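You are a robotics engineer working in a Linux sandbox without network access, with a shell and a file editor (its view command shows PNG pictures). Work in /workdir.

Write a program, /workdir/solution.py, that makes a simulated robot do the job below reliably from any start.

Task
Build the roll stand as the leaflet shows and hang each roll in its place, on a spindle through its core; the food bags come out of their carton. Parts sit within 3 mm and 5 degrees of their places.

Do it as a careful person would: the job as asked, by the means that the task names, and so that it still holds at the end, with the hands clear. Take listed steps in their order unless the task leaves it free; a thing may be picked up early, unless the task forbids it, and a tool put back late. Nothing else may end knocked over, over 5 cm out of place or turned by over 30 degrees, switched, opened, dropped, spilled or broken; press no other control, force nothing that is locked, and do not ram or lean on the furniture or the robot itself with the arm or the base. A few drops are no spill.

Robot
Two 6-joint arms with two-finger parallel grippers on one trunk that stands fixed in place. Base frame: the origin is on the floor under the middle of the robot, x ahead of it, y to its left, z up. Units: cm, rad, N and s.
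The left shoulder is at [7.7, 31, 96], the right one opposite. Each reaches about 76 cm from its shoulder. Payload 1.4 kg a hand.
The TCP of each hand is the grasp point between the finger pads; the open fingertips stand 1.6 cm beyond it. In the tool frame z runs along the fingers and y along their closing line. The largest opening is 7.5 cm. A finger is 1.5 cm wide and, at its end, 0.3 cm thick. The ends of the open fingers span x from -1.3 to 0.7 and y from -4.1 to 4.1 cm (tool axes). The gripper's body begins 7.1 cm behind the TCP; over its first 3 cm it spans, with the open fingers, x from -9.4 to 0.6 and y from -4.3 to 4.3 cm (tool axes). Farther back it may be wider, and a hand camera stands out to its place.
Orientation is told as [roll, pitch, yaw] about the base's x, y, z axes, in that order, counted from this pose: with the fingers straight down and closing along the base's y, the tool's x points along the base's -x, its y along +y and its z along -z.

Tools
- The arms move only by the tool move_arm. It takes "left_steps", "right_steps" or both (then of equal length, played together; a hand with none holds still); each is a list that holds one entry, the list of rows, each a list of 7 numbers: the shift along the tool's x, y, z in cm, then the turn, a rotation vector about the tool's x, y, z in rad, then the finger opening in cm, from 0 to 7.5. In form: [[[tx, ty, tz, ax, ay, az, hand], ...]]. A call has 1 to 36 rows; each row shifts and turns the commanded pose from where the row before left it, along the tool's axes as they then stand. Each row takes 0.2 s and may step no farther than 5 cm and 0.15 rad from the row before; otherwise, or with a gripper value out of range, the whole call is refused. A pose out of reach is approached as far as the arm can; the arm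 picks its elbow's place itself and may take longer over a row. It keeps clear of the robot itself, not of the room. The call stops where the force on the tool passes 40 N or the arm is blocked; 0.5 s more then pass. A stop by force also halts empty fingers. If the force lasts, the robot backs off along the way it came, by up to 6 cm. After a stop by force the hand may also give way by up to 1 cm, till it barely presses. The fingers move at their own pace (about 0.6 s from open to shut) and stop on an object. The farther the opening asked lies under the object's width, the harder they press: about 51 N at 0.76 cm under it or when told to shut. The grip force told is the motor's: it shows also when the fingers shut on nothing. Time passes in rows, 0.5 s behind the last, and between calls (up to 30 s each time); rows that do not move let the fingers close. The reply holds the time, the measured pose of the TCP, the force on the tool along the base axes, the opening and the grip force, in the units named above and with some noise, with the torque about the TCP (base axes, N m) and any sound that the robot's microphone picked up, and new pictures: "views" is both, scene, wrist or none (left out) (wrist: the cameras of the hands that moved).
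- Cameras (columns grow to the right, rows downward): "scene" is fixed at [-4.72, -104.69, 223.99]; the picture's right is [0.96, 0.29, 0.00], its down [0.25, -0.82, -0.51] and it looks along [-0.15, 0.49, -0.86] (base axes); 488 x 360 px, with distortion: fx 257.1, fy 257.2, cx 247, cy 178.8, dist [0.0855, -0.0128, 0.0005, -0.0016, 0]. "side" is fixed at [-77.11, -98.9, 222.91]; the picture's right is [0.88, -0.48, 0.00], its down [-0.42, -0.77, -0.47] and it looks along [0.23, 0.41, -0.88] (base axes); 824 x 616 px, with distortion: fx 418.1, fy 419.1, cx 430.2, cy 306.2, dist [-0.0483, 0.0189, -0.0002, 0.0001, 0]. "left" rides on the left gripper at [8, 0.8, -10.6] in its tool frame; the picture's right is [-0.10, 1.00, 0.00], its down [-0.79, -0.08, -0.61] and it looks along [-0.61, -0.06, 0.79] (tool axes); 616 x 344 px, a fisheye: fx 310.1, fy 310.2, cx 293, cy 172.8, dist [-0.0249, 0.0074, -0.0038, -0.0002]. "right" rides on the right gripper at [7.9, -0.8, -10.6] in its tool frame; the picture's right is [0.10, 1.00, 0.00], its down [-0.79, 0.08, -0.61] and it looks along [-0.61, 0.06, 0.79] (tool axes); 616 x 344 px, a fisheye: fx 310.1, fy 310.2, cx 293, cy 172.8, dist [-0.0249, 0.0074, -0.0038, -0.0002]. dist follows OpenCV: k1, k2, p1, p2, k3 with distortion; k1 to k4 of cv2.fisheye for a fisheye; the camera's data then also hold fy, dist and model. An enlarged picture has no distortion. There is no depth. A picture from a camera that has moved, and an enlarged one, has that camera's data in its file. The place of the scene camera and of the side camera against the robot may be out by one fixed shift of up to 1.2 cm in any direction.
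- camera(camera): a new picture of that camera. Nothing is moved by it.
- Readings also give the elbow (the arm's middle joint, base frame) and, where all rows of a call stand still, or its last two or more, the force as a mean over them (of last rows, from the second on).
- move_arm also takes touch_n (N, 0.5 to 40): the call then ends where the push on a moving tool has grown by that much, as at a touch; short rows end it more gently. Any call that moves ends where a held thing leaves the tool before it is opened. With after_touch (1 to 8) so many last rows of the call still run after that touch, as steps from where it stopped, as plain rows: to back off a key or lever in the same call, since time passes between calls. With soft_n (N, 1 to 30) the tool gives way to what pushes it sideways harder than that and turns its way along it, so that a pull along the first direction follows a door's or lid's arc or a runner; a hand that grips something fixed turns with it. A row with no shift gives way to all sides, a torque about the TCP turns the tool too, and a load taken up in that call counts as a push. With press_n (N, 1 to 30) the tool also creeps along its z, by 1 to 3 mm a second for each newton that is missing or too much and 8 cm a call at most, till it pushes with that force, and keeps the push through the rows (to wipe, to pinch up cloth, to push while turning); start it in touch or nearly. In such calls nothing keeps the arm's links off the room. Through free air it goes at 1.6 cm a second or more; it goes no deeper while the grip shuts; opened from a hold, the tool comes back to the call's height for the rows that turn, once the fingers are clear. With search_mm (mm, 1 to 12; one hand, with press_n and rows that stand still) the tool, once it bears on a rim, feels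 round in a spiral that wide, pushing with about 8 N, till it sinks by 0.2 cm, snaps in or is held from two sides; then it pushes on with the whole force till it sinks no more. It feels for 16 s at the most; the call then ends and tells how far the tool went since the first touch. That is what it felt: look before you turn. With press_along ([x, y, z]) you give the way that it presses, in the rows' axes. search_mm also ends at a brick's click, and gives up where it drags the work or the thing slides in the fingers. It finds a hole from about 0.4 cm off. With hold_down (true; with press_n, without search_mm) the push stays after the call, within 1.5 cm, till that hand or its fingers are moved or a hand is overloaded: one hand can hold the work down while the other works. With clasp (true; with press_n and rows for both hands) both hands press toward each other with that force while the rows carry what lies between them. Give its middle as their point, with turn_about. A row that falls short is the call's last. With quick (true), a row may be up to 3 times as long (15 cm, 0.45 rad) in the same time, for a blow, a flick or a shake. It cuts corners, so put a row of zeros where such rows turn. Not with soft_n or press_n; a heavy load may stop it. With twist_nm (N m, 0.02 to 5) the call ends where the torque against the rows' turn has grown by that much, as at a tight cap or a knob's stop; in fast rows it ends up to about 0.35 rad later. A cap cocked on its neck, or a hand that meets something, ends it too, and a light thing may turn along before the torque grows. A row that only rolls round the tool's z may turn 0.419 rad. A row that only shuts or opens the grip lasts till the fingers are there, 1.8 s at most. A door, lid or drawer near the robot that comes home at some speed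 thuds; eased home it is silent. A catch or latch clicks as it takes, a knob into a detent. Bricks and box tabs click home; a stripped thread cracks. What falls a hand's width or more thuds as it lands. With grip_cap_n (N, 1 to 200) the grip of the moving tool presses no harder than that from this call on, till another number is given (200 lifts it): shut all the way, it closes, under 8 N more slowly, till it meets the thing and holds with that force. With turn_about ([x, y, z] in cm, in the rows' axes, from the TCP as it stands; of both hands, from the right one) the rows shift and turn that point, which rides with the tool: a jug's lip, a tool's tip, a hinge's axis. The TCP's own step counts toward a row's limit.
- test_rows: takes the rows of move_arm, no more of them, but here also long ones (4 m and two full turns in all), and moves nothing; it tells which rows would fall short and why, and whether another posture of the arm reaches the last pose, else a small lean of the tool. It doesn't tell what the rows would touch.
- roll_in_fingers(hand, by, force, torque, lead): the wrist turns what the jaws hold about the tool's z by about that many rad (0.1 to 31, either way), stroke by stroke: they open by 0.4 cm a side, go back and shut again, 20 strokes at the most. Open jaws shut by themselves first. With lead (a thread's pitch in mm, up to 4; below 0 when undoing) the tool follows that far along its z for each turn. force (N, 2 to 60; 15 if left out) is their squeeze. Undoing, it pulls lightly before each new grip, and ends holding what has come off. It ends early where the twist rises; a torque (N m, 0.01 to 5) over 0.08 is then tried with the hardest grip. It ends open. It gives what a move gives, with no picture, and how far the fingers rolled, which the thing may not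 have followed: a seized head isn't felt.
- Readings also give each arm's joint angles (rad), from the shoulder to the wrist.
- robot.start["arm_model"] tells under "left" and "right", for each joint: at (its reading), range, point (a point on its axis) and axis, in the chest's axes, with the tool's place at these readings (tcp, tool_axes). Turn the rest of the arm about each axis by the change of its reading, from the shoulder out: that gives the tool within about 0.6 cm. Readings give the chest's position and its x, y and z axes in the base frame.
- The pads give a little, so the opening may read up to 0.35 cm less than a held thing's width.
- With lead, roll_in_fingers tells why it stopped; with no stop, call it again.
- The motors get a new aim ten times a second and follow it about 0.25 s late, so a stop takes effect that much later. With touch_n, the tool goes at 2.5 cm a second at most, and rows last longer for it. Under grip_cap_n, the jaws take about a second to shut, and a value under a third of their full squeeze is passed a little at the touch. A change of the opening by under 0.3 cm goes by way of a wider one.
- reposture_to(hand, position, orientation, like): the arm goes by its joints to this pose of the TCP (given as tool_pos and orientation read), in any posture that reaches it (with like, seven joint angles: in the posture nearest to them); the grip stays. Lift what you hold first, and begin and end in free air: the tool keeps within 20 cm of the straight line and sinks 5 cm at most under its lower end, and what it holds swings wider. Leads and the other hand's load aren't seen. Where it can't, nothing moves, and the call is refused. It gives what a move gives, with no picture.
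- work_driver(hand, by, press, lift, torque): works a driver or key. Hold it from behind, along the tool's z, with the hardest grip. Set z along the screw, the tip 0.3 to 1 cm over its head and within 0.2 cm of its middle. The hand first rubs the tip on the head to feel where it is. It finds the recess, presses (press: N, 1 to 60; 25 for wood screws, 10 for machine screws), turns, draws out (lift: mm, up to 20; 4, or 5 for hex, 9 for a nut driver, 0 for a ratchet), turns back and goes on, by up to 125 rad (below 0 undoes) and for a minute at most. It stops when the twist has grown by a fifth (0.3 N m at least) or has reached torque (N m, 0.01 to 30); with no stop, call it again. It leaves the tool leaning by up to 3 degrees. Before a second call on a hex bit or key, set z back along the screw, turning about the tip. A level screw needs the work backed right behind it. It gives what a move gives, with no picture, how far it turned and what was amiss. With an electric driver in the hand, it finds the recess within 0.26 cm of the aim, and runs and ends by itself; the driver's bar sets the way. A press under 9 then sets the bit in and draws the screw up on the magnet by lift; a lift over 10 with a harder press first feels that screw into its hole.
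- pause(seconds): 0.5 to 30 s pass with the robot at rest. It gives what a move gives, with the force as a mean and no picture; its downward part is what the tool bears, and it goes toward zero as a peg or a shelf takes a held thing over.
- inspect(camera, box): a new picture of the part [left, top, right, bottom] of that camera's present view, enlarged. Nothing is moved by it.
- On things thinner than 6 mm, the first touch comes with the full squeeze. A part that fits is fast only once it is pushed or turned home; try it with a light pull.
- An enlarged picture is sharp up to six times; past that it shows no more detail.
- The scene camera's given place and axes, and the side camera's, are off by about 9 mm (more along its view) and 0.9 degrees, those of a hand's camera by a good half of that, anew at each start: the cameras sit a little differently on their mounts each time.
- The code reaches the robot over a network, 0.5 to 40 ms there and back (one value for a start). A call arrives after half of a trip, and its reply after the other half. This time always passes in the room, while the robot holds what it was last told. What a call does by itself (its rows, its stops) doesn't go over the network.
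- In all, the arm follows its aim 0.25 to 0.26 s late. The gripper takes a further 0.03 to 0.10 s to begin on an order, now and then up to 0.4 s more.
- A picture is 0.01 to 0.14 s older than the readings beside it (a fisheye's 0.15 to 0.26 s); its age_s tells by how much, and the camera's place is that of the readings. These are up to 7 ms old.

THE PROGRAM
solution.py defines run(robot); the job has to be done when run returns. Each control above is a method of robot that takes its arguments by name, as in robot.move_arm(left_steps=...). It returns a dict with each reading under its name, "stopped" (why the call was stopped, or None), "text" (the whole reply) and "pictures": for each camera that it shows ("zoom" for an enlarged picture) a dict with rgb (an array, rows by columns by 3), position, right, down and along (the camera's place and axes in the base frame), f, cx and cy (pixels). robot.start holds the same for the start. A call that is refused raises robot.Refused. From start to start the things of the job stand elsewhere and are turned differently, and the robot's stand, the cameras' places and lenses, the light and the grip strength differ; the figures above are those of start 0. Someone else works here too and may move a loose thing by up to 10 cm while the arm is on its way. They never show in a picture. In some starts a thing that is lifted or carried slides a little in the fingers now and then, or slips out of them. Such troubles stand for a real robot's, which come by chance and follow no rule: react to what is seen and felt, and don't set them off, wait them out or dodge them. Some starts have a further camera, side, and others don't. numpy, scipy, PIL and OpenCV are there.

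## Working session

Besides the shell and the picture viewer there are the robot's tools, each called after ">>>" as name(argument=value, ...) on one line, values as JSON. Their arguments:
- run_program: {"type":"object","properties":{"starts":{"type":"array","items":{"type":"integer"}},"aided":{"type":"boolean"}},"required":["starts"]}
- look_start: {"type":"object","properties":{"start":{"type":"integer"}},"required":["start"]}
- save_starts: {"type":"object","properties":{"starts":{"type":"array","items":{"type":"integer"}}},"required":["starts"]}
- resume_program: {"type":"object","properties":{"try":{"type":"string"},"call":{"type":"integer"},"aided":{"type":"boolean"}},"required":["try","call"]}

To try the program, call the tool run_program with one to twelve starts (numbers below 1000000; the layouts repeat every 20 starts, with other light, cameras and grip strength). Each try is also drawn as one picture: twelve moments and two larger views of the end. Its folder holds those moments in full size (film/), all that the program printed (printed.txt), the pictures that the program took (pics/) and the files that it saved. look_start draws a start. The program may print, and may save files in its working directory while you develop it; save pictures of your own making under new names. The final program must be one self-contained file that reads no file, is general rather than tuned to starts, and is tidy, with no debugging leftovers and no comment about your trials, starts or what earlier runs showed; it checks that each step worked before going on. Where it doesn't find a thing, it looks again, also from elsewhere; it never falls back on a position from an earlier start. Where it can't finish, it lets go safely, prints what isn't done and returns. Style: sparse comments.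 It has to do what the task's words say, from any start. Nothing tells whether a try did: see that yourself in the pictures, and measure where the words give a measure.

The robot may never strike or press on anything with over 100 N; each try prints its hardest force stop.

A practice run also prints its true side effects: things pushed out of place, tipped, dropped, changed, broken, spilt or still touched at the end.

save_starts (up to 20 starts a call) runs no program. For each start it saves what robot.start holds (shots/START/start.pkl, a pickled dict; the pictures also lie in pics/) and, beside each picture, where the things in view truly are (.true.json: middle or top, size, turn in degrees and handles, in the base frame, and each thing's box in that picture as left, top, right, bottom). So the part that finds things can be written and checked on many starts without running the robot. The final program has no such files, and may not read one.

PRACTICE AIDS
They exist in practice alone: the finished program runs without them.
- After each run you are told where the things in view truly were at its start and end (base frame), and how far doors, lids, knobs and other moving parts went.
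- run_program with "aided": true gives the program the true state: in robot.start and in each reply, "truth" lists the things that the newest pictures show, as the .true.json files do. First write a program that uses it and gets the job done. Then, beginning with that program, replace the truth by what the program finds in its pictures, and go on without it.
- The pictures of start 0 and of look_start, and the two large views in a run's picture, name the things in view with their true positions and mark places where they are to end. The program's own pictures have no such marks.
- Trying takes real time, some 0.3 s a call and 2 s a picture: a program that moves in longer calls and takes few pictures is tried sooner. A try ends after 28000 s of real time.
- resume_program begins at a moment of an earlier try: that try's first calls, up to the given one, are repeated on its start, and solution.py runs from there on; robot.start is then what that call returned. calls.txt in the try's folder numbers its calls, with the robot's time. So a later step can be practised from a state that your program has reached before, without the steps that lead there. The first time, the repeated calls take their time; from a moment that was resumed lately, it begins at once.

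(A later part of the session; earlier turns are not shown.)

```bash
cd /workdir && ls && wc -l src/* && cat build.sh
```

```text
base0.py
build.sh
calfit.pkl
dev.py
fing.pkl
kin.py
lay.py
meas.py
mont.py
pics
plot.py
reach.py
runs
shots
solution.py
src
start0
t_base.py
t_board.py
t_cal.py
t_col.py
t_det.py
t_err.py
t_f2.py
t_f3.py
t_f4.py
t_fing.py
t_fit.py
t_fr.py
t_kin.py
t_mos.py
t_p.py
t_p2.py
t_p3.py
t_plat.py
t_reach.py
tab.py
tab2.py
v
z_dev.py
z_survey.py
zm.py
  180 src/a_math.py
  199 src/b_shapes.py
  294 src/c_vision.py
  123 src/d_hand.py
  196 src/e_cell.py
  341 src/f_sight.py
  172 src/g_skills.py
 1505 total
#!/bin/bash
# build.sh [dev-suffix]  -> solution.py
cd /workdir; cat src/[a-y]_*.py $@ > solution.py; python3 -c "import ast;ast.parse(open('solution.py').read())" && wc -l solution.py
```

```bash
cd /workdir && cat src/a_math.py src/b_shapes.py
```

```text
"""Builds the roll stand and hangs the four rolls, guided by the two hand cameras.

Lengths are in cm. Poses are 4x4 matrices. A part's x runs along its length.
"""
import itertools

import cv2
import numpy as np
from scipy.linalg import block_diag
from scipy.ndimage import gaussian_filter1d
from scipy.sparse.csgraph import dijkstra
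from scipy.spatial import ConvexHull
from scipy.spatial.distance import cdist
from scipy.spatial.transform import Rotation

X, Y, Z = np.eye(3)
RANDOM = np.random.default_rng(1)
FINGERS_DOWN = np.diag([-1.0, 1.0, -1.0, 1.0])


class Trouble(Exception):
    """A step that did not work out."""


def unit(v):
    return v / np.maximum(np.linalg.norm(v, axis=-1, keepdims=True), 1e-12)


def shift(x=0.0, y=0.0, z=0.0):
    """A translation; arrays give a stack of poses."""
    xyz = np.stack(np.broadcast_arrays(x, y, z), -1)
    T = np.tile(np.eye(4), xyz.shape[:-1] + (1, 1))
    T[..., :3, 3] = xyz
    return T


def along(v):
    return shift(*np.moveaxis(np.asarray(v, float), -1, 0))


def turn(axis, angle):
    """A rotation about a unit axis; an array of angles gives a stack of poses."""
    angle = np.asarray(angle, float)[..., None, None]
    K = np.zeros((4, 4))
    K[:3, :3] = np.cross(np.eye(3), axis)
    return np.eye(4) + np.sin(angle) * K + (1 - np.cos(angle)) * (K @ K)


def inv(T):
    return np.linalg.inv(T)


def apply(T, points):
    return np.asarray(points, float) @ np.swapaxes(T[..., :3, :3], -1, -2) + (
        T[..., None, :3, 3] if T.ndim > 2 else T[:3, 3])


def nudge(T, d):
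    """T shifted by d[:3] and turned by d[3:] about its own origin, in its own axes."""
    d = np.asarray(d, float)
    D = along(d[..., :3])
    D[..., :3, :3] = Rotation.from_rotvec(d[..., 3:].reshape(-1, 3)).as_matrix().reshape(D[..., :3, :3].shape)
    return T @ D


def offset(A, B):
    """The d for which nudge(A, d) is B."""
    D = inv(A) @ B
    spin = Rotation.from_matrix(D[..., :3, :3].reshape(-1, 3, 3)).as_rotvec()
    return np.concatenate([D[..., :3, 3], spin.reshape(D[..., :3, 3].shape)], -1)


def apart(A, B, lever=15.0):
    """About how far a point at the lever's end goes from one pose to the other."""
    d = offset(A, B)
    return np.linalg.norm(d[..., :3], axis=-1) + lever * np.linalg.norm(d[..., 3:], axis=-1)


def line(*poses, step=1.0):
    """Poses along straight lines through the given ones."""
    legs = [nudge(A, np.linspace(0, 1, int(apart(A, B) / step) + 2)[1:, None] * offset(A, B))
            for A, B in zip(poses, poses[1:])]
    return np.concatenate([poses[0][None]] + legs)


def raised(T, height):
    return shift(z=height) @ T


def flat_pose(x, y, z, yaw):
    return shift(x, y, z) @ turn(Z, yaw)


def pointing(v):
    """The rotation that takes x along v and leaves y level."""
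    return turn(Z, np.arctan2(v[1], v[0])) @ turn(Y, -np.arctan2(v[2], np.hypot(v[0], v[1])))


def heading(T):
    return np.arctan2(T[..., 1, 0], T[..., 0, 0])


def wrap(angle):
    return (angle + np.pi) % (2 * np.pi) - np.pi


def grid(*axes):
    """All combinations of the given values, one array for each axis."""
    return [a.ravel() for a in np.meshgrid(*axes, indexing="ij")]


def climb(score, widths, first=1800, rounds=9):
    """The point of highest score within these widths about zero, by random search."""
    tries = RANDOM.uniform(-1, 1, (first, len(widths))) * widths
    for k in range(rounds):
        scores = np.concatenate([score(some) for some in np.array_split(tries, len(tries) // 300)])
        best = tries[np.argsort(-scores)[:20]]
        tries = np.repeat(best, 30, 0) + RANDOM.normal(size=(600, len(widths))) * widths * 0.25 * 0.72 ** k
        tries = np.vstack([best, np.clip(tries, -np.array(widths), widths)])
    return best[0]


class Chain:
    """Kinematics of one arm: a yaw joint, three pitch joints and a yaw-roll wrist."""

    JOINTS = [0, 1, 3, 4, 5, 6]
    LEVEL = np.array([0, 0, np.pi / 2, 0, np.pi / 2, 0])

    def __init__(self, model, chest):
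        self.at = np.array(model["at"])[self.JOINTS]
        self.limits = np.array(model["range"])[self.JOINTS]
        self.points = np.array(model["point"])[self.JOINTS] + chest
        self.axes = unit(np.array(model["axis"])[self.JOINTS])
        self.tool = shift(*(np.array(model["tcp"]) + chest))
        self.tool[:3, :3] = Rotation.from_matrix(np.array(model["tool_axes"]).T).as_matrix()
        self.tool, self.points, self.axes = self.joints(self.LEVEL)
        self.at = self.LEVEL
        self.wrist = np.array([self.points[4, 0], self.points[4, 1], self.points[5, 2]])

    def links(self, q):
        """How far each link has moved from its place at the joint angles self.at."""
        q = np.asarray(q, float)
        T, out = np.eye(4), []
        for i in range(6):
            T = T @ shift(*self.points[i]) @ turn(self.axes[i], q[..., i] - self.at[i]) @ shift(*-self.points[i])
            out.append(T)
        return np.stack(out, axis=-3)

    def joints(self, q):
        """The tool's pose, and a point on each joint's axis with its direction."""
        L = self.links(q)
        points = np.einsum("...jab,jb->...ja", L[..., :3, :3], self.points) + L[..., :3, 3]
        return L[..., 5, :, :] @ self.tool, points, np.einsum("...jab,jb->...ja", L[..., :3, :3], self.axes)

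    def pose(self, q):
        return self.links(q)[..., 5, :, :] @ self.tool

    def solve(self, T):
        """Joint angles for tool poses, and the room (rad) left to the nearest limit."""
        M = T @ inv(self.tool)
        R = M[..., :3, :3]
        w = R @ self.wrist + M[..., :3, 3] - self.points[0]
        yaw = np.arctan2(w[..., 1], w[..., 0])
        R = turn(Z, -yaw)[..., :3, :3] @ R
        side = np.arcsin(np.clip(R[..., 1, 0], -1, 1))
        pitch = np.arctan2(-R[..., 2, 0], R[..., 0, 0])
        roll = np.arctan2(-R[..., 1, 2], R[..., 1, 1])
        plane = [p[0] - 1j * p[2] for p in (*(self.points[:4] - self.points[0]), self.wrist - self.points[0])]
        upper, fore, last = np.diff(plane[1:])
        span = np.hypot(w[..., 0], w[..., 1]) - 1j * w[..., 2] - plane[1] - last * np.exp(1j * pitch)
        bend = (abs(span) ** 2 - abs(upper) ** 2 - abs(fore) ** 2) / (2 * abs(upper) * abs(fore))
        elbow = np.arccos(np.clip(bend, -1, 1)) - np.angle(fore / upper)
        shoulder = np.angle(span / (upper + fore * np.exp(1j * elbow)))
        signs = np.sign([self.axes[i, k] for i, k in enumerate((2, 1, 1, 1, 2, 0))])
        q = self.LEVEL + signs * np.stack([yaw, shoulder, elbow, wrap(pitch - shoulder - elbow), side, roll], -1)
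        return q, np.where(abs(bend) < 1, self.room(q), -abs(bend))

    def room(self, q):
        straight = 0.6 * (q[..., 2] - 0.35)
        return np.minimum(np.minimum(q - self.limits[:, 0], self.limits[:, 1] - q).min(-1), straight)


# ---------------------------------------------------------------- shapes

GREEN, WOOD, BROWN, BLUE, GREY, DARK, OTHER = range(7)

TABLE_Z, BOARD_Z = 73.5, 74.7
PLATE, WALL_TOP, GROOVE_Y, GROOVE_HALF = 1.4, 2.8, 11.2, 0.57
RAIL_X, RAIL_SEATS, NOTCH = 12.2, (4.5, 9.86), 1.62
SPINDLE_X, SPINDLE_SEATS = (-8.4, -2.8, 2.8, 8.4), (4.8, 6.0, 7.2, 8.4)
SPINDLE_HALF, SPINDLE_R, ROLL_HALF, CORE_R = 13.1, 0.6, 10.0, 1.3


def box(x0, x1, y0, y1, z0, z1):
    return np.array(list(itertools.product((x0, x1), (y0, y1), (z0, z1))), float)


def slab(profile, half):
    """An (x, z) outline drawn out along y."""
    return np.array([(x, y, z) for x, z in profile for y in (-half, half)])


def rings(stations, n=20):
    a = np.arange(n) * 2 * np.pi / n
    return np.vstack([np.c_[np.full(n, x), r * np.cos(a), r * np.sin(a)] for x, r in stations])


class Shape:
    """Convex solids of known colour, with marks along their edges."""

    def __init__(self, solids, marked=True, spacing=0.6):
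        self.colours = np.array([colour for _, colour in solids])
        self.boxes = np.array([(p.min(0), p.max(0)) for p, _ in solids])
        self.low, self.high = self.boxes[:, 0].min(0), self.boxes[:, 1].max(0)
        faces, edges, corners = [], [], []
        for points, _ in solids:
            hull = ConvexHull(points)
            corners += [points, points[hull.simplices].mean(1)]
            faces.append(np.unique(hull.equations.round(6), axis=0))
            for i, near in enumerate(hull.neighbors):
                for k, j in enumerate(near):
                    if i < j and hull.equations[i, :3] @ hull.equations[j, :3] < 0.93:
                        edges.append(points[np.sort(np.delete(hull.simplices[i], k))])
        most = max(map(len, faces))
        self.planes = np.array([np.vstack([f, np.repeat(f[:1], most - len(f), 0)]) for f in faces])
        marks = []
        for a, b in edges:
            n = int(np.linalg.norm(b - a) / spacing + 0.3)
            marks += [np.r_[a + (b - a) * (k + 0.5) / n, unit(b - a)] for k in range(n)]
        marks = np.array(marks).reshape(-1, 6)
        marks = marks[np.sort(np.unique(marks[:, :3].round(2), axis=0, return_index=True)[1])]
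        self.skin = np.vstack(corners[::2] + [marks[:, :3]] + corners[1::2])
        self.skin = self.skin[np.unique((self.skin / 0.9).round(), axis=0, return_index=True)[1]]
        self.edge_marks = marks if marked else marks[:0]

    def marks(self, eye):
        """Points on the edges and the edges' directions, as seen from eye."""
        return self.edge_marks[:, :3], self.edge_marks[:, 3:]

    def cast(self, eye, rays):
        """For the rays that hit: their indices, distances, colours and face normals."""
        with np.errstate(divide="ignore", invalid="ignore"):
            t = (np.array([self.low, self.high]) - eye)[:, None] / rays
            index = np.flatnonzero((t.min(0).max(1) < t.max(0).min(1)) & (t.max(0).min(1) > 0))
            rate = np.einsum("nd,skd->nsk", rays[index], self.planes[..., :3], optimize=True)
            t = -(self.planes[..., :3] @ eye + self.planes[..., 3]) / rate
        enter = np.where(rate < 0, t, -np.inf)
        face, near = enter.argmax(2), enter.max(2)
        near[(near > np.where(rate >= 0, t, np.inf).min(2)) | (near < 0)] = np.inf
        solid = near.argmin(1)
        rows = np.arange(len(index))
        return index, near[rows, solid], self.colours[solid], self.planes[solid, face[rows, solid], :3]

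    def distance(self, points):
        """Roughly how far points lie outside the shape."""
        gap = np.maximum(self.boxes[:, 0] - points[:, None], points[:, None] - self.boxes[:, 1])
        outside = np.linalg.norm(np.maximum(gap, 0), axis=2)
        planes = (np.einsum("nd,skd->nsk", points, self.planes[..., :3], optimize=True) + self.planes[..., 3]).max(2)
        return np.where(outside > 0, np.maximum(outside, planes), planes).min(1)


class Rod(Shape):
    """A roll or a spindle: round about x, its outline depends on the eye."""

    def __init__(self, half, radius, colour, taper=0.0):
        self.half, self.radius, self.end_radius, self.taper = half, radius, radius - 0.45 * taper, taper
        stations = [(-half, self.end_radius), (half, self.end_radius), (taper - half, radius), (half - taper, radius)]
        super().__init__([(np.unique(rings(stations), axis=0), colour)], marked=False)
        self.skin = rings([(x, radius) for x in np.linspace(-half, half, 15)], 8)

    def marks(self, eye):
        along = np.linspace(-1, 1, int(self.half * 3)) * (self.half - self.taper - 0.3)
        facing = np.arctan2(eye[2], eye[1])
        spread = np.arccos(min(1.0, self.radius / np.hypot(eye[1], eye[2])))
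        points = [np.c_[along, np.tile(self.radius * np.array([np.cos(a), np.sin(a)]), (len(along), 1))]
                  for a in (facing - spread, facing + spread)]
        rim = rings([(-self.half, self.end_radius), (self.half, self.end_radius)], int(8 + 12 * self.radius))
        return np.vstack(points + [rim]), np.vstack([np.tile(X, (2 * len(along), 1)), unit(np.cross(X, rim))])


def panel_top(x):
    return 8.78 + 0.2157 * x


def panel_shape():
    slots = sorted([(x, 0.46, z) for x, z in zip((-RAIL_X, RAIL_X), RAIL_SEATS)]
                   + [(x, 0.7, z) for x, z in zip(SPINDLE_X, SPINDLE_SEATS)])
    solids, foot = [], [(-14, 0.35), (-13.75, 0), (-14, panel_top(-14))]
    for x, half, seat in slots:
        a, b = x - half, x + half
        solids.append(foot + [(a, 0), (a, panel_top(a) - 0.33), (a - 0.2, panel_top(a - 0.2))])
        solids.append([(a, 0), (b, 0), (b, seat), (a, seat)])
        foot = [(b, 0), (b, panel_top(b) - 0.25), (b + 0.2, panel_top(b + 0.2))]
    solids.append(foot + [(13.75, 0), (14, 0.35), (14, panel_top(14))])
    return Shape([(slab(s, 0.5), WOOD) for s in solids])


def rail_shape():
    a, b = GROOVE_Y - 0.57, GROOVE_Y + 0.57
    middle = [(s * x, z) for s in (-1, 1) for x, z in ((a - 0.2, 0), (a, 0.3), (a, 3.2))]
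    end = [[(a, NOTCH), (b, NOTCH), (b, 3.2), (a, 3.2)], [(b, 0.3), (b + 0.2, 0), (13, 0), (13, 3.2), (b, 3.2)]]
    return Shape([(slab(middle, 0.4), BROWN)] + [(slab(p, 0.4) * (s, 1, 1), BROWN) for p in end for s in (-1, 1)])


def base_shape():
    solids = [box(-14.8, 14.8, -13.1, 13.1, 0.3, PLATE)]
    inner, outer, end = GROOVE_HALF, 1.5, 14.15
    wall = [(inner, PLATE), (outer, PLATE), (outer, WALL_TOP), (inner + 0.2, WALL_TOP), (inner, WALL_TOP - 0.3)]
    for y, s in itertools.product((-GROOVE_Y, GROOVE_Y), (-1, 1)):
        solids.append(slab(wall, end)[:, [1, 0, 2]] * (1, s, 1) + (0, y, 0))
        solids.append(box(s * end, s * 14.8, y - outer, y + outer, PLATE, WALL_TOP))
    return Shape([(s, WOOD) for s in solids])


# Where the board's racks hold the parts, across the board from the middle of the base's place.
RACK_SPINDLES, RACK_RAILS, RACK_PANELS = (17.9, 21.2, 24.5, 27.8), (31.1, 34.9), (38.7, 42.5)
CRADLES = {"brown": -18.8, "blue": -26.1, "silver": -33.4, "white": -40.7}


def rack_shape():
    gaps = [(y, 0.75) for y in RACK_SPINDLES] + [(y, 0.55) for y in RACK_RAILS] + [(y, 0.65) for y in RACK_PANELS]
    cuts = [16.4] + [y + s * half for y, half in gaps for s in (-1, 1)] + [43.9]
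    return Shape([(box(x - 0.4, x + 0.4, a, b, 0, 2), GREY)
                  for x in (-7.5, 7.5) for a, b in zip(cuts[::2], cuts[1::2])], spacing=0.8)


def finger_shape(side):
    """A finger in the tool's axes with its pad at y = 0, from sections (z, far x, thickness)."""
    sections = [(1.6, -0.87, 0.27), (0.6, -1.84, 0.48), (-1.2, -2.93, 0.8), (-4.8, -6.0, 2.35), (-5.6, -9.4, 2.45),
                (-7.1, -9.4, 2.45)]
    cuts = [np.array([(x, side * y, z) for x in (far, 0.45) for y in (0.02, thick)]) for z, far, thick in sections]
    shape = Shape([(np.vstack(pair), DARK) for pair in zip(cuts, cuts[1:])], spacing=0.15)
    shape.edge_marks = shape.edge_marks[shape.edge_marks[:, 2] > -3.8]
    return shape


def upright(radius, x, y, z0, z1):
    return rings([(z0, radius), (z1, radius)], 12)[:, [1, 2, 0]] + (x, y, 0)


def plain(colour, *solids, spacing=9.0):
    """A shape that is in the way, but whose edges are not looked for."""
    return Shape([(points, colour) for points in solids], marked=False, spacing=spacing)


BASE, PANEL, RAIL, RACK = base_shape(), panel_shape(), rail_shape(), rack_shape()
SPINDLE = Rod(SPINDLE_HALF, SPINDLE_R, BROWN, taper=0.55)
ROLLS = {"silver": Rod(ROLL_HALF, 1.75, GREY), "brown": Rod(ROLL_HALF, 2.15, BROWN),
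         "blue": Rod(ROLL_HALF, 1.8, BLUE), "white": Rod(ROLL_HALF, 2.0, GREY)}
CARTON = Shape([(box(-10.75, 10.25, -2.7, 2.7, 0, 5.2), GREY),
                (slab([(-10.75, 5.2), (-6.4, 7.2), (-6.37, 7.13), (-10.6, 5.2)], 2.7), BLUE)])
BOARD = Shape([(box(-17.5, 38.5, -45, 45, -1.2, 0), GREEN)], spacing=1.2)
LEAFLET = plain(GREY, slab([(18.6, 0), (38, 0), (38, 26.5)], 21) + (0, -22, 0))
TABLE = plain(GREY, box(-21, 48, -64, 60, -5, TABLE_Z - BOARD_Z))
WALL = plain(OTHER, box(-60, 60, 60, 70, -5, 90))
TRUNK = plain(DARK, box(-16, 16, -44, 44, 79, 85.5), upright(6, 6, 30, 85, 101), upright(6, 6, -30, 85, 101),
              upright(4, -3, 0, 85, 160))
FINGERS = {side: finger_shape(side) for side in (-1, 1)}
PALM = plain(DARK, box(-9.4, 0.6, -4.4, 4.4, -10.1, -5.9), upright(3.3, -4.4, 0, -21, -10.1), spacing=1.0)
CAMERA = plain(DARK, box(6.5, 10.5, -2.6, 2.6, -13.8, -9.6), box(-1, 8, -1.5, 1.5, -16, -12.5), spacing=1.0)


class Part:
    """A shape with its place in the room, or in the axes of the hand or part that holds it."""

    def __init__(self, name, shape, place, holder=None):
        self.name, self.shape, self.place, self.holder = name, shape, place, holder
        self.doubt = None

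    @property
    def pose(self):
        return self.place if self.holder is None else self.holder.pose @ self.place

    def put(self, pose, holder=None):
        self.holder, self.place = holder, pose if holder is None else inv(holder.pose) @ pose

    def rides(self, other):
        """Whether this part goes along when the other part or hand moves."""
        return self is other or (self.holder is not None and self.holder.rides(other))
```

```bash
cd /workdir && cat src/c_vision.py
```

```text
# ---------------------------------------------------------------- seeing

# log(R/G) and log(B/G) of each colour: its middle, the half-length of its streak and its width.
CHROMA = {GREEN: ((-0.28, -0.135), (0.07, 0.04), 0.07), WOOD: ((0.25, -0.53), (0.08, -0.22), 0.065),
          BROWN: ((0.39, -0.46), (0.08, -0.2), 0.075), BLUE: ((-0.27, 0.2), (0.08, -0.04), 0.08),
          GREY: ((0.0, -0.05), (0.01, -0.11), 0.07)}
# How well a colour seen (columns) stands for a colour expected (rows).
AKIN = np.array([[1, 0.02, 0.02, 0.1, 0.2, 0.5], [0.02, 1, 0.6, 0.02, 0.06, 0.3], [0.02, 0.6, 1, 0.02, 0.1, 0.4],
                 [0.1, 0.02, 0.02, 1, 0.3, 0.2], [0.25, 0.1, 0.1, 0.3, 1, 0.6], [0.2, 0.2, 0.2, 0.2, 0.8, 1],
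                 [0.8, 0.6, 0.6, 0.8, 0.8, 0.8]], np.float32)


def camera_pose(picture):
    T = along(picture["position"])
    T[:3, :3] = Rotation.from_matrix(np.array([picture[k] for k in ("right", "down", "along")]).T).as_matrix()
    return T


def sample(image, uv):
    """The image's values at any array of pixel positions."""
    if image.ndim > 2 and image.shape[2] > 4:
        return np.concatenate([sample(image[..., :4].copy(), uv), sample(image[..., 4:].copy(), uv)], -1)
    flat = np.asarray(uv, np.float32).reshape(-1, 2)
    padded = np.zeros((-(-max(len(flat), 1) // 1024) * 1024, 2), np.float32)
    padded[:len(flat)] = flat
    out = cv2.remap(image, padded.reshape(-1, 1024, 2), None, cv2.INTER_LINEAR, borderMode=cv2.BORDER_REPLICATE)
    return out.reshape(len(padded), -1)[:len(flat)].reshape(uv.shape[:-1] + image.shape[2:])


def chroma_of(rgb):
    return np.log((rgb[..., [0, 2]] + 4) / (rgb[..., 1:2] + 4))


def colour_odds(chroma, blur=0.0, sharpness=1.0):
    odds = []
    for middle, streak, width in CHROMA.values():
        d, streak = chroma - np.float32(middle), np.float32(streak)
        d = d - np.clip(d @ streak / (streak @ streak), -1, 1)[..., None] * streak
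        odds.append((1 + (d ** 2).sum(-1) / (4 * ((width / sharpness) ** 2 + blur))) ** -4)
    return np.stack(odds, -1)


def white_balance(picture):
    """The gains of R, G and B that bring the picture's colours nearest to the known ones."""
    rgb = cv2.blur(picture["rgb"].astype(np.float32), (3, 3))[::8, ::8].reshape(-1, 3)
    chroma = chroma_of(rgb[(rgb.max(1) > 50) & (rgb.max(1) < 250)])
    red, blue = climb(lambda d: np.log(colour_odds(chroma - d[:, None], 0, 1.6).sum(-1) + 0.01).sum(1), [0.4] * 2, 600, 3)
    return np.exp([-1.08 * red, 0, -1.08 * blue]).astype(np.float32)


class View:
    """One picture from a hand's camera, whole or enlarged."""

    def __init__(self, picture, camera, gains):
        self.camera, self.blockers = camera, []
        self.dist = picture["dist"] if picture.get("model") == "fisheye" else None
        self.focal = np.array([picture["f"], picture.get("fy", picture["f"])])
        self.centre = np.array([picture["cx"], picture["cy"]]) - 0.5
        self.rgb = cv2.GaussianBlur(picture["rgb"] * gains, (0, 0), 0.7)
        self.size = np.array(self.rgb.shape[1::-1])
        odds = colour_odds(chroma_of(self.rgb), (2.0 / (self.rgb[..., 1] + 4)) ** 2)
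        odds /= odds.sum(-1, keepdims=True)
        dark = np.clip((38 - self.rgb.max(-1, keepdims=True)) / 24, 0, 1)
        dark = dark * np.maximum(odds[..., GREY:], dark ** 2)
        self.colours = np.concatenate([odds * (1 - dark), dark], -1).astype(np.float32)
        self.akin = self.colours @ AKIN.T

    @property
    def pose(self):
        return self.camera.pose

    def freeze(self, moving):
        """Keeps the view good after the hands have gone on."""
        self.camera = Part("camera", None, self.pose)
        self.blockers = [Part(part.name, part.shape, part.pose) for part in moving]
        return self

    def warp(self, angle):
        a2 = angle ** 2
        return angle * (1 + a2 * (self.dist[0] + a2 * (self.dist[1] + a2 * (self.dist[2] + a2 * self.dist[3]))))

    def pixels(self, p):
        """Where points, given in the camera's axes, show."""
        if self.dist is None:
            return self.centre + self.focal * p[..., :2] / np.maximum(p[..., 2:], 1e-3)
        r = np.maximum(np.hypot(p[..., :1], p[..., 1:2]), 1e-9)
        return self.centre + self.focal * p[..., :2] * self.warp(np.minimum(np.arctan2(r, p[..., 2:]), 1.4)) / r

    def rays(self, uv):
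        m = (uv - self.centre) / self.focal
        if self.dist is None:
            return unit(np.concatenate([m, np.ones_like(m[..., :1])], -1))
        table = np.linspace(0, 1.4, 200)
        angle = np.interp(np.linalg.norm(m, axis=-1, keepdims=True), self.warp(table), table)
        return np.concatenate([unit(m) * np.sin(angle), np.cos(angle)], -1)

    def shows(self, p, margin=4):
        uv = self.pixels(p)
        return ((uv >= margin) & (uv < self.size - 1 - margin)).all(-1) & (unit(p)[..., 2] > 0.48)

    def grid(self, step):
        """Pixel positions all over the picture."""
        return np.stack(np.meshgrid(*(np.arange(step / 2 - 0.5, n, step) for n in self.size)), -1)


def cast(eye, rays, parts):
    """For rays from a camera at pose eye: the distance, part, colour and normal of what each meets."""
    depth, which = np.full(len(rays), np.inf), np.full(len(rays), -1)
    colour, normal = np.full(len(rays), OTHER), np.tile(Z, (len(rays), 1))
    for k, part in enumerate(parts):
        pose = part.pose
        M = inv(pose) @ eye
        index, t, c, n = part.shape.cast(M[:3, 3], rays @ M[:3, :3].T)
        nearer = t < depth[index]
        index = index[nearer]
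        depth[index], which[index], colour[index], normal[index] = t[nearer], k, c[nearer], n[nearer] @ pose[:3, :3].T
    return depth, which, colour, normal


def in_sight(eye, points, parts):
    """Which points, given in the camera's axes, nothing hides."""
    return cast(eye, unit(points), parts)[0] > np.linalg.norm(points, axis=1) - 1.0


def outline(view, parts, wanted):
    """The marks of the wanted parts that should show as clean edges, and what lies to each side of them."""
    eye, found, parts = view.pose, [], parts + view.blockers
    for k, part in enumerate(parts):
        if part in wanted:
            M = inv(eye) @ part.pose
            points, tangents = part.shape.marks(inv(M)[:3, 3])
            found.append(np.c_[apply(M, points), tangents @ M[:3, :3].T, np.full(len(points), k), tangents[:, 0]])
    found = np.vstack(found)
    found = found[view.shows(found[:, :3], 6)]
    p, owner = found[:, :3], found[:, 6].astype(int)
    uv = view.pixels(p)
    slope = np.stack([view.pixels(p + 1e-3 * axis) - uv for axis in np.eye(3)], -1) * 1e3
    normal = unit(np.einsum("nij,nj->ni", slope, found[:, 3:6])) @ [[0, 1], [-1, 0]]
    cells = np.c_[(uv / 4).round(), (2 * np.abs(normal[:, 0])).round(), owner]
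    rays = view.rays(uv[:, None] + normal[:, None] * np.array([-3.2, -0.9, 0.9, 3.2])[:, None])
    depth, which, colour, facing = (a.reshape(len(p), 4, *a.shape[1:]) for a in cast(eye, rays.reshape(-1, 3), parts))
    far = np.linalg.norm(p, axis=1)[:, None]
    own = (which[:, 1:3] == owner[:, None]) & (np.abs(depth[:, 1:3] - far) < 0.6 + far * 0.015)
    keep = own.any(1) & (depth[:, 1:3] > far - 0.8 - far * 0.015).all(1)
    keep &= (colour[:, 0] == colour[:, 1]) & (colour[:, 2] == colour[:, 3])
    keep &= ((colour != DARK) | (which == owner[:, None])).all(1) & (colour != DARK).any(1)
    alike = np.einsum("nkd,nkd->nk", facing[:, :3], facing[:, 1:])
    round_side = np.array([isinstance(part.shape, Rod) for part in parts] + [False])[which[:, 1:3]]
    crease = ((alike[:, [0, 2]] > 0.95) | round_side).all(1) & ((alike[:, 1] < 0.8) | (which[:, 1] != which[:, 2]))
    keep = np.flatnonzero(keep & ((colour[:, 1] != colour[:, 2]) | crease))
    keep = keep[np.unique(cells[keep], axis=0, return_index=True)[1]]
    lit = np.where(round_side.any(1), 0, facing[:, 2, 2] - facing[:, 1, 2])
    lit = np.where((colour == DARK).any(1), np.where(colour[:, 1] == DARK, 1, -1), lit)
    pull = np.einsum("ni,nij->nj", normal, slope) @ eye[:3, :3].T
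    return dict(point=apply(eye, p[keep]), pull=pull[keep], uv=uv[keep], normal=normal[keep], owner=owner[keep],
                sides=colour[keep, 1:3], lit=lit[keep], across=np.abs(found[keep, 7]) < 0.5)


def edges_near(view, marks, reach, count=4):
    """For each mark, the offsets (px) of the likeliest edges along its normal, and their merits."""
    steps = np.arange(-reach - 4, reach + 4.1, 0.5)
    uv = marks["uv"][:, None] + marks["normal"][:, None] * steps[:, None]
    beside = marks["normal"][:, None, ::-1] * (1.2, -1.2)
    rgb = sum(sample(view.rgb, uv + k * beside) for k in (-1, 0, 1)) / 3
    rise = gaussian_filter1d(rgb, 1.2, axis=1, order=1) * 2
    light = rise.mean(-1)
    tint = np.linalg.norm(rise - light[..., None], axis=-1)
    rows = np.arange(len(uv))
    differ = ((marks["sides"][:, 0] != marks["sides"][:, 1]) & (marks["sides"].max(1) < DARK))[:, None]
    strength = np.hypot(light * np.where(differ, 0.45, 1), tint * np.where(differ, 2, 1))
    akin = sample(view.akin, uv)
    before, after = akin[rows, :, marks["sides"][:, 0]], akin[rows, :, marks["sides"][:, 1]]
    match = np.roll(before, 5, 1) * np.roll(after, -5, 1)
    swapped = np.roll(before, -5, 1) * np.roll(after, 5, 1)
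    same = np.maximum(np.roll(before * after, 5, 1), np.roll(before * after, -5, 1))
    match = np.where(differ, np.maximum(match - 0.6 * np.maximum(swapped, same), 0.15 * match), 0.6 * match)
    match *= np.where(~differ & (light * marks["lit"][:, None] < 0) & (abs(marks["lit"]) > 0.4)[:, None], 0.3, 1)
    contrast = strength / (rgb.mean(-1) + 25)
    left, right = np.roll(strength, 1, 1), np.roll(strength, -1, 1)
    merit = match * contrast ** 2 / (contrast ** 2 + 0.025 ** 2) * ((strength > left) & (strength >= right))
    merit[:, np.abs(steps) > reach] = 0
    place = steps + 0.25 * np.clip((right - left) / np.maximum(2 * strength - left - right, 1e-6), -1, 1)
    best = np.argsort(-merit * np.exp(-0.5 * (steps / reach) ** 2), axis=1)[:, :count]
    return place[rows[:, None], best], merit[rows[:, None], best]


def spread(*sigmas):
    """A covariance from the shifts' sigmas (cm) and the turns' (degrees)."""
    return np.diag(np.r_[sigmas[:3], np.radians(sigmas[3:])] ** 2)


def carried(cov, T):
    """A covariance of nudges to some frame, told for the frame that lies at T in it."""
    R = T[:3, :3].T
    A = np.block([[R, -R @ np.cross(np.eye(3), T[:3, 3])], [np.zeros((3, 3)), R]])
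    return A @ cov @ A.T


class Fit:
    """Moves hands and parts, each within its covariance, till their edges lie on those in the views."""

    def __init__(self, views, parts, wanted, doubts):
        self.views, self.parts, self.wanted = views, parts, wanted
        self.movers = list(doubts)
        self.origins = [m.place.copy() for m in self.movers]
        self.root = block_diag(*[np.linalg.cholesky(cov + 1e-10 * np.eye(6)) for cov in doubts.values()])
        self.state, self.cov = np.zeros(len(self.root)), np.eye(len(self.root))
        self.information = np.eye(len(self.root))
        for width, starts in ((2.2, 24), (1.6, 6), (1.0, 0), (0.7, 0)):
            if not self.measure(width):
                break
            self.step(width, starts)

    def measure(self, width):
        rows = []
        for number, view in enumerate(self.views):
            marks = outline(view, self.parts, self.wanted)
            if not len(marks["uv"]):
                continue
            J = np.zeros((len(marks["uv"]), len(self.state)))
            for k, mover in enumerate(self.movers):
                moved = np.array([part.rides(mover) for part in self.parts])[marks["owner"]]
                pose = mover.pose
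                pull = marks["pull"] @ pose[:3, :3] * (moved - float(view.camera.rides(mover)))[:, None]
                J[:, 6 * k:6 * k + 6] = np.c_[pull, np.cross(apply(inv(pose), marks["point"]), pull)]
            J = J @ self.root
            doubt = np.sqrt(((J @ self.cov) * J).sum(1))
            reach = int(np.clip(3 * np.percentile(doubt, 97) + 2.5 * width, 4, 45))
            found = edges_near(view, marks, reach, 3 if reach < 10 else 6)
            place, merit = (np.pad(a, ((0, 0), (0, 6 - a.shape[1]))) for a in found)
            noise = np.hypot(0.6, 0.025 * np.linalg.norm(marks["pull"], axis=1))
            rows.append((J, place, merit, noise, marks["owner"], np.full(len(J), number), marks["across"],
                         marks["sides"][:, 0] != marks["sides"][:, 1]))
        self.owner = np.zeros(0, int)
        if rows:
            self.J, place, self.merit, self.noise, self.owner, self.view, self.across, self.bold = (
                np.concatenate(a) for a in zip(*rows))
            self.place = place + (self.J @ self.state)[:, None]
            # Parts with few marks count for more, so that each is fitted in its own right.
            self.weight = np.minimum(1.0, 120 / np.bincount(self.owner)[self.owner]) ** 0.5
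        return bool(rows)

    def settle(self, state, widths):
        """Expectation-maximisation from a state; returns its score, the state and its information."""
        for width in widths:
            sigma = self.noise * width / 0.6
            miss = self.place - (self.J @ state)[:, None]
            odds = self.merit * np.exp(-0.5 * (miss / sigma[:, None]) ** 2)
            total = odds.sum(1) + 0.08
            weight = self.weight * (1 - 0.08 / total) / (2.0 * sigma) ** 2
            mean = (odds * miss).sum(1) / np.maximum(total - 0.08, 1e-9)
            information = np.eye(len(state)) + self.J.T @ (weight[:, None] * self.J)
            state = state + np.linalg.solve(information, self.J.T @ (weight * mean) - state)
        return 0.25 * self.weight @ np.log(total / 0.08) - 0.5 * state @ state, state, information

    def step(self, width, starts):
        root = np.linalg.cholesky(self.cov)
        doubt = np.percentile(np.linalg.norm(self.J @ root, axis=1), 90)
        widths = np.geomspace(max(width, 0.6 * doubt), width, 5)
        tries = [self.settle(self.state, np.r_[widths, width]), self.settle(self.state, [width] * 4)]
        if doubt > 1.2 * width:
            for _ in range(starts):
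                tries.append(self.settle(self.state + 1.2 * root @ RANDOM.normal(size=len(root)), widths[1:]))
        for k in range(0, len(root), 6):
            for _ in range(starts // 4):
                kick = np.zeros(len(root))
                kick[k:k + 6] = 1.3 * RANDOM.normal(size=6)
                tries.append(self.settle(max(tries, key=lambda t: t[0])[1] + root @ kick, [2 * width, width, width]))
        _, self.state, self.information = max(tries, key=lambda t: t[0])
        self.cov = np.linalg.inv(self.information) * 4 + (self.cov * 0.08 if starts else 0)
        for mover, origin, d in zip(self.movers, self.origins, (self.root @ self.state).reshape(-1, 6)):
            mover.place = nudge(origin, d)

    def undo(self, mover):
        mover.place = self.origins[self.movers.index(mover)]

    def support(self, parts, view=None, across=False, clear=0.08):
        """How many marks of these parts were looked for, and the share of them that lie on an edge."""
        mine = np.isin(self.owner, [self.parts.index(p) for p in parts])
        if mine.any():
            mine &= (self.across | (not across)) & (view is None or self.view == self.views.index(view))
        if not mine.any():
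            return 0, 0.0
        miss = np.abs(self.place - (self.J @ self.state)[:, None])
        hit = ((miss < 2 * self.noise[:, None]) * np.minimum(1, self.merit / clear)).max(1)
        weight = np.where(self.bold, 1.0, 0.3)[mine]
        return int(mine.sum()), float(weight @ hit[mine] / weight.sum())

    def doubt(self, mover):
        """The covariance left, in the mover's own axes."""
        rows = self.root[6 * self.movers.index(mover):][:6]
        return rows @ np.linalg.solve(self.information, rows.T)
```

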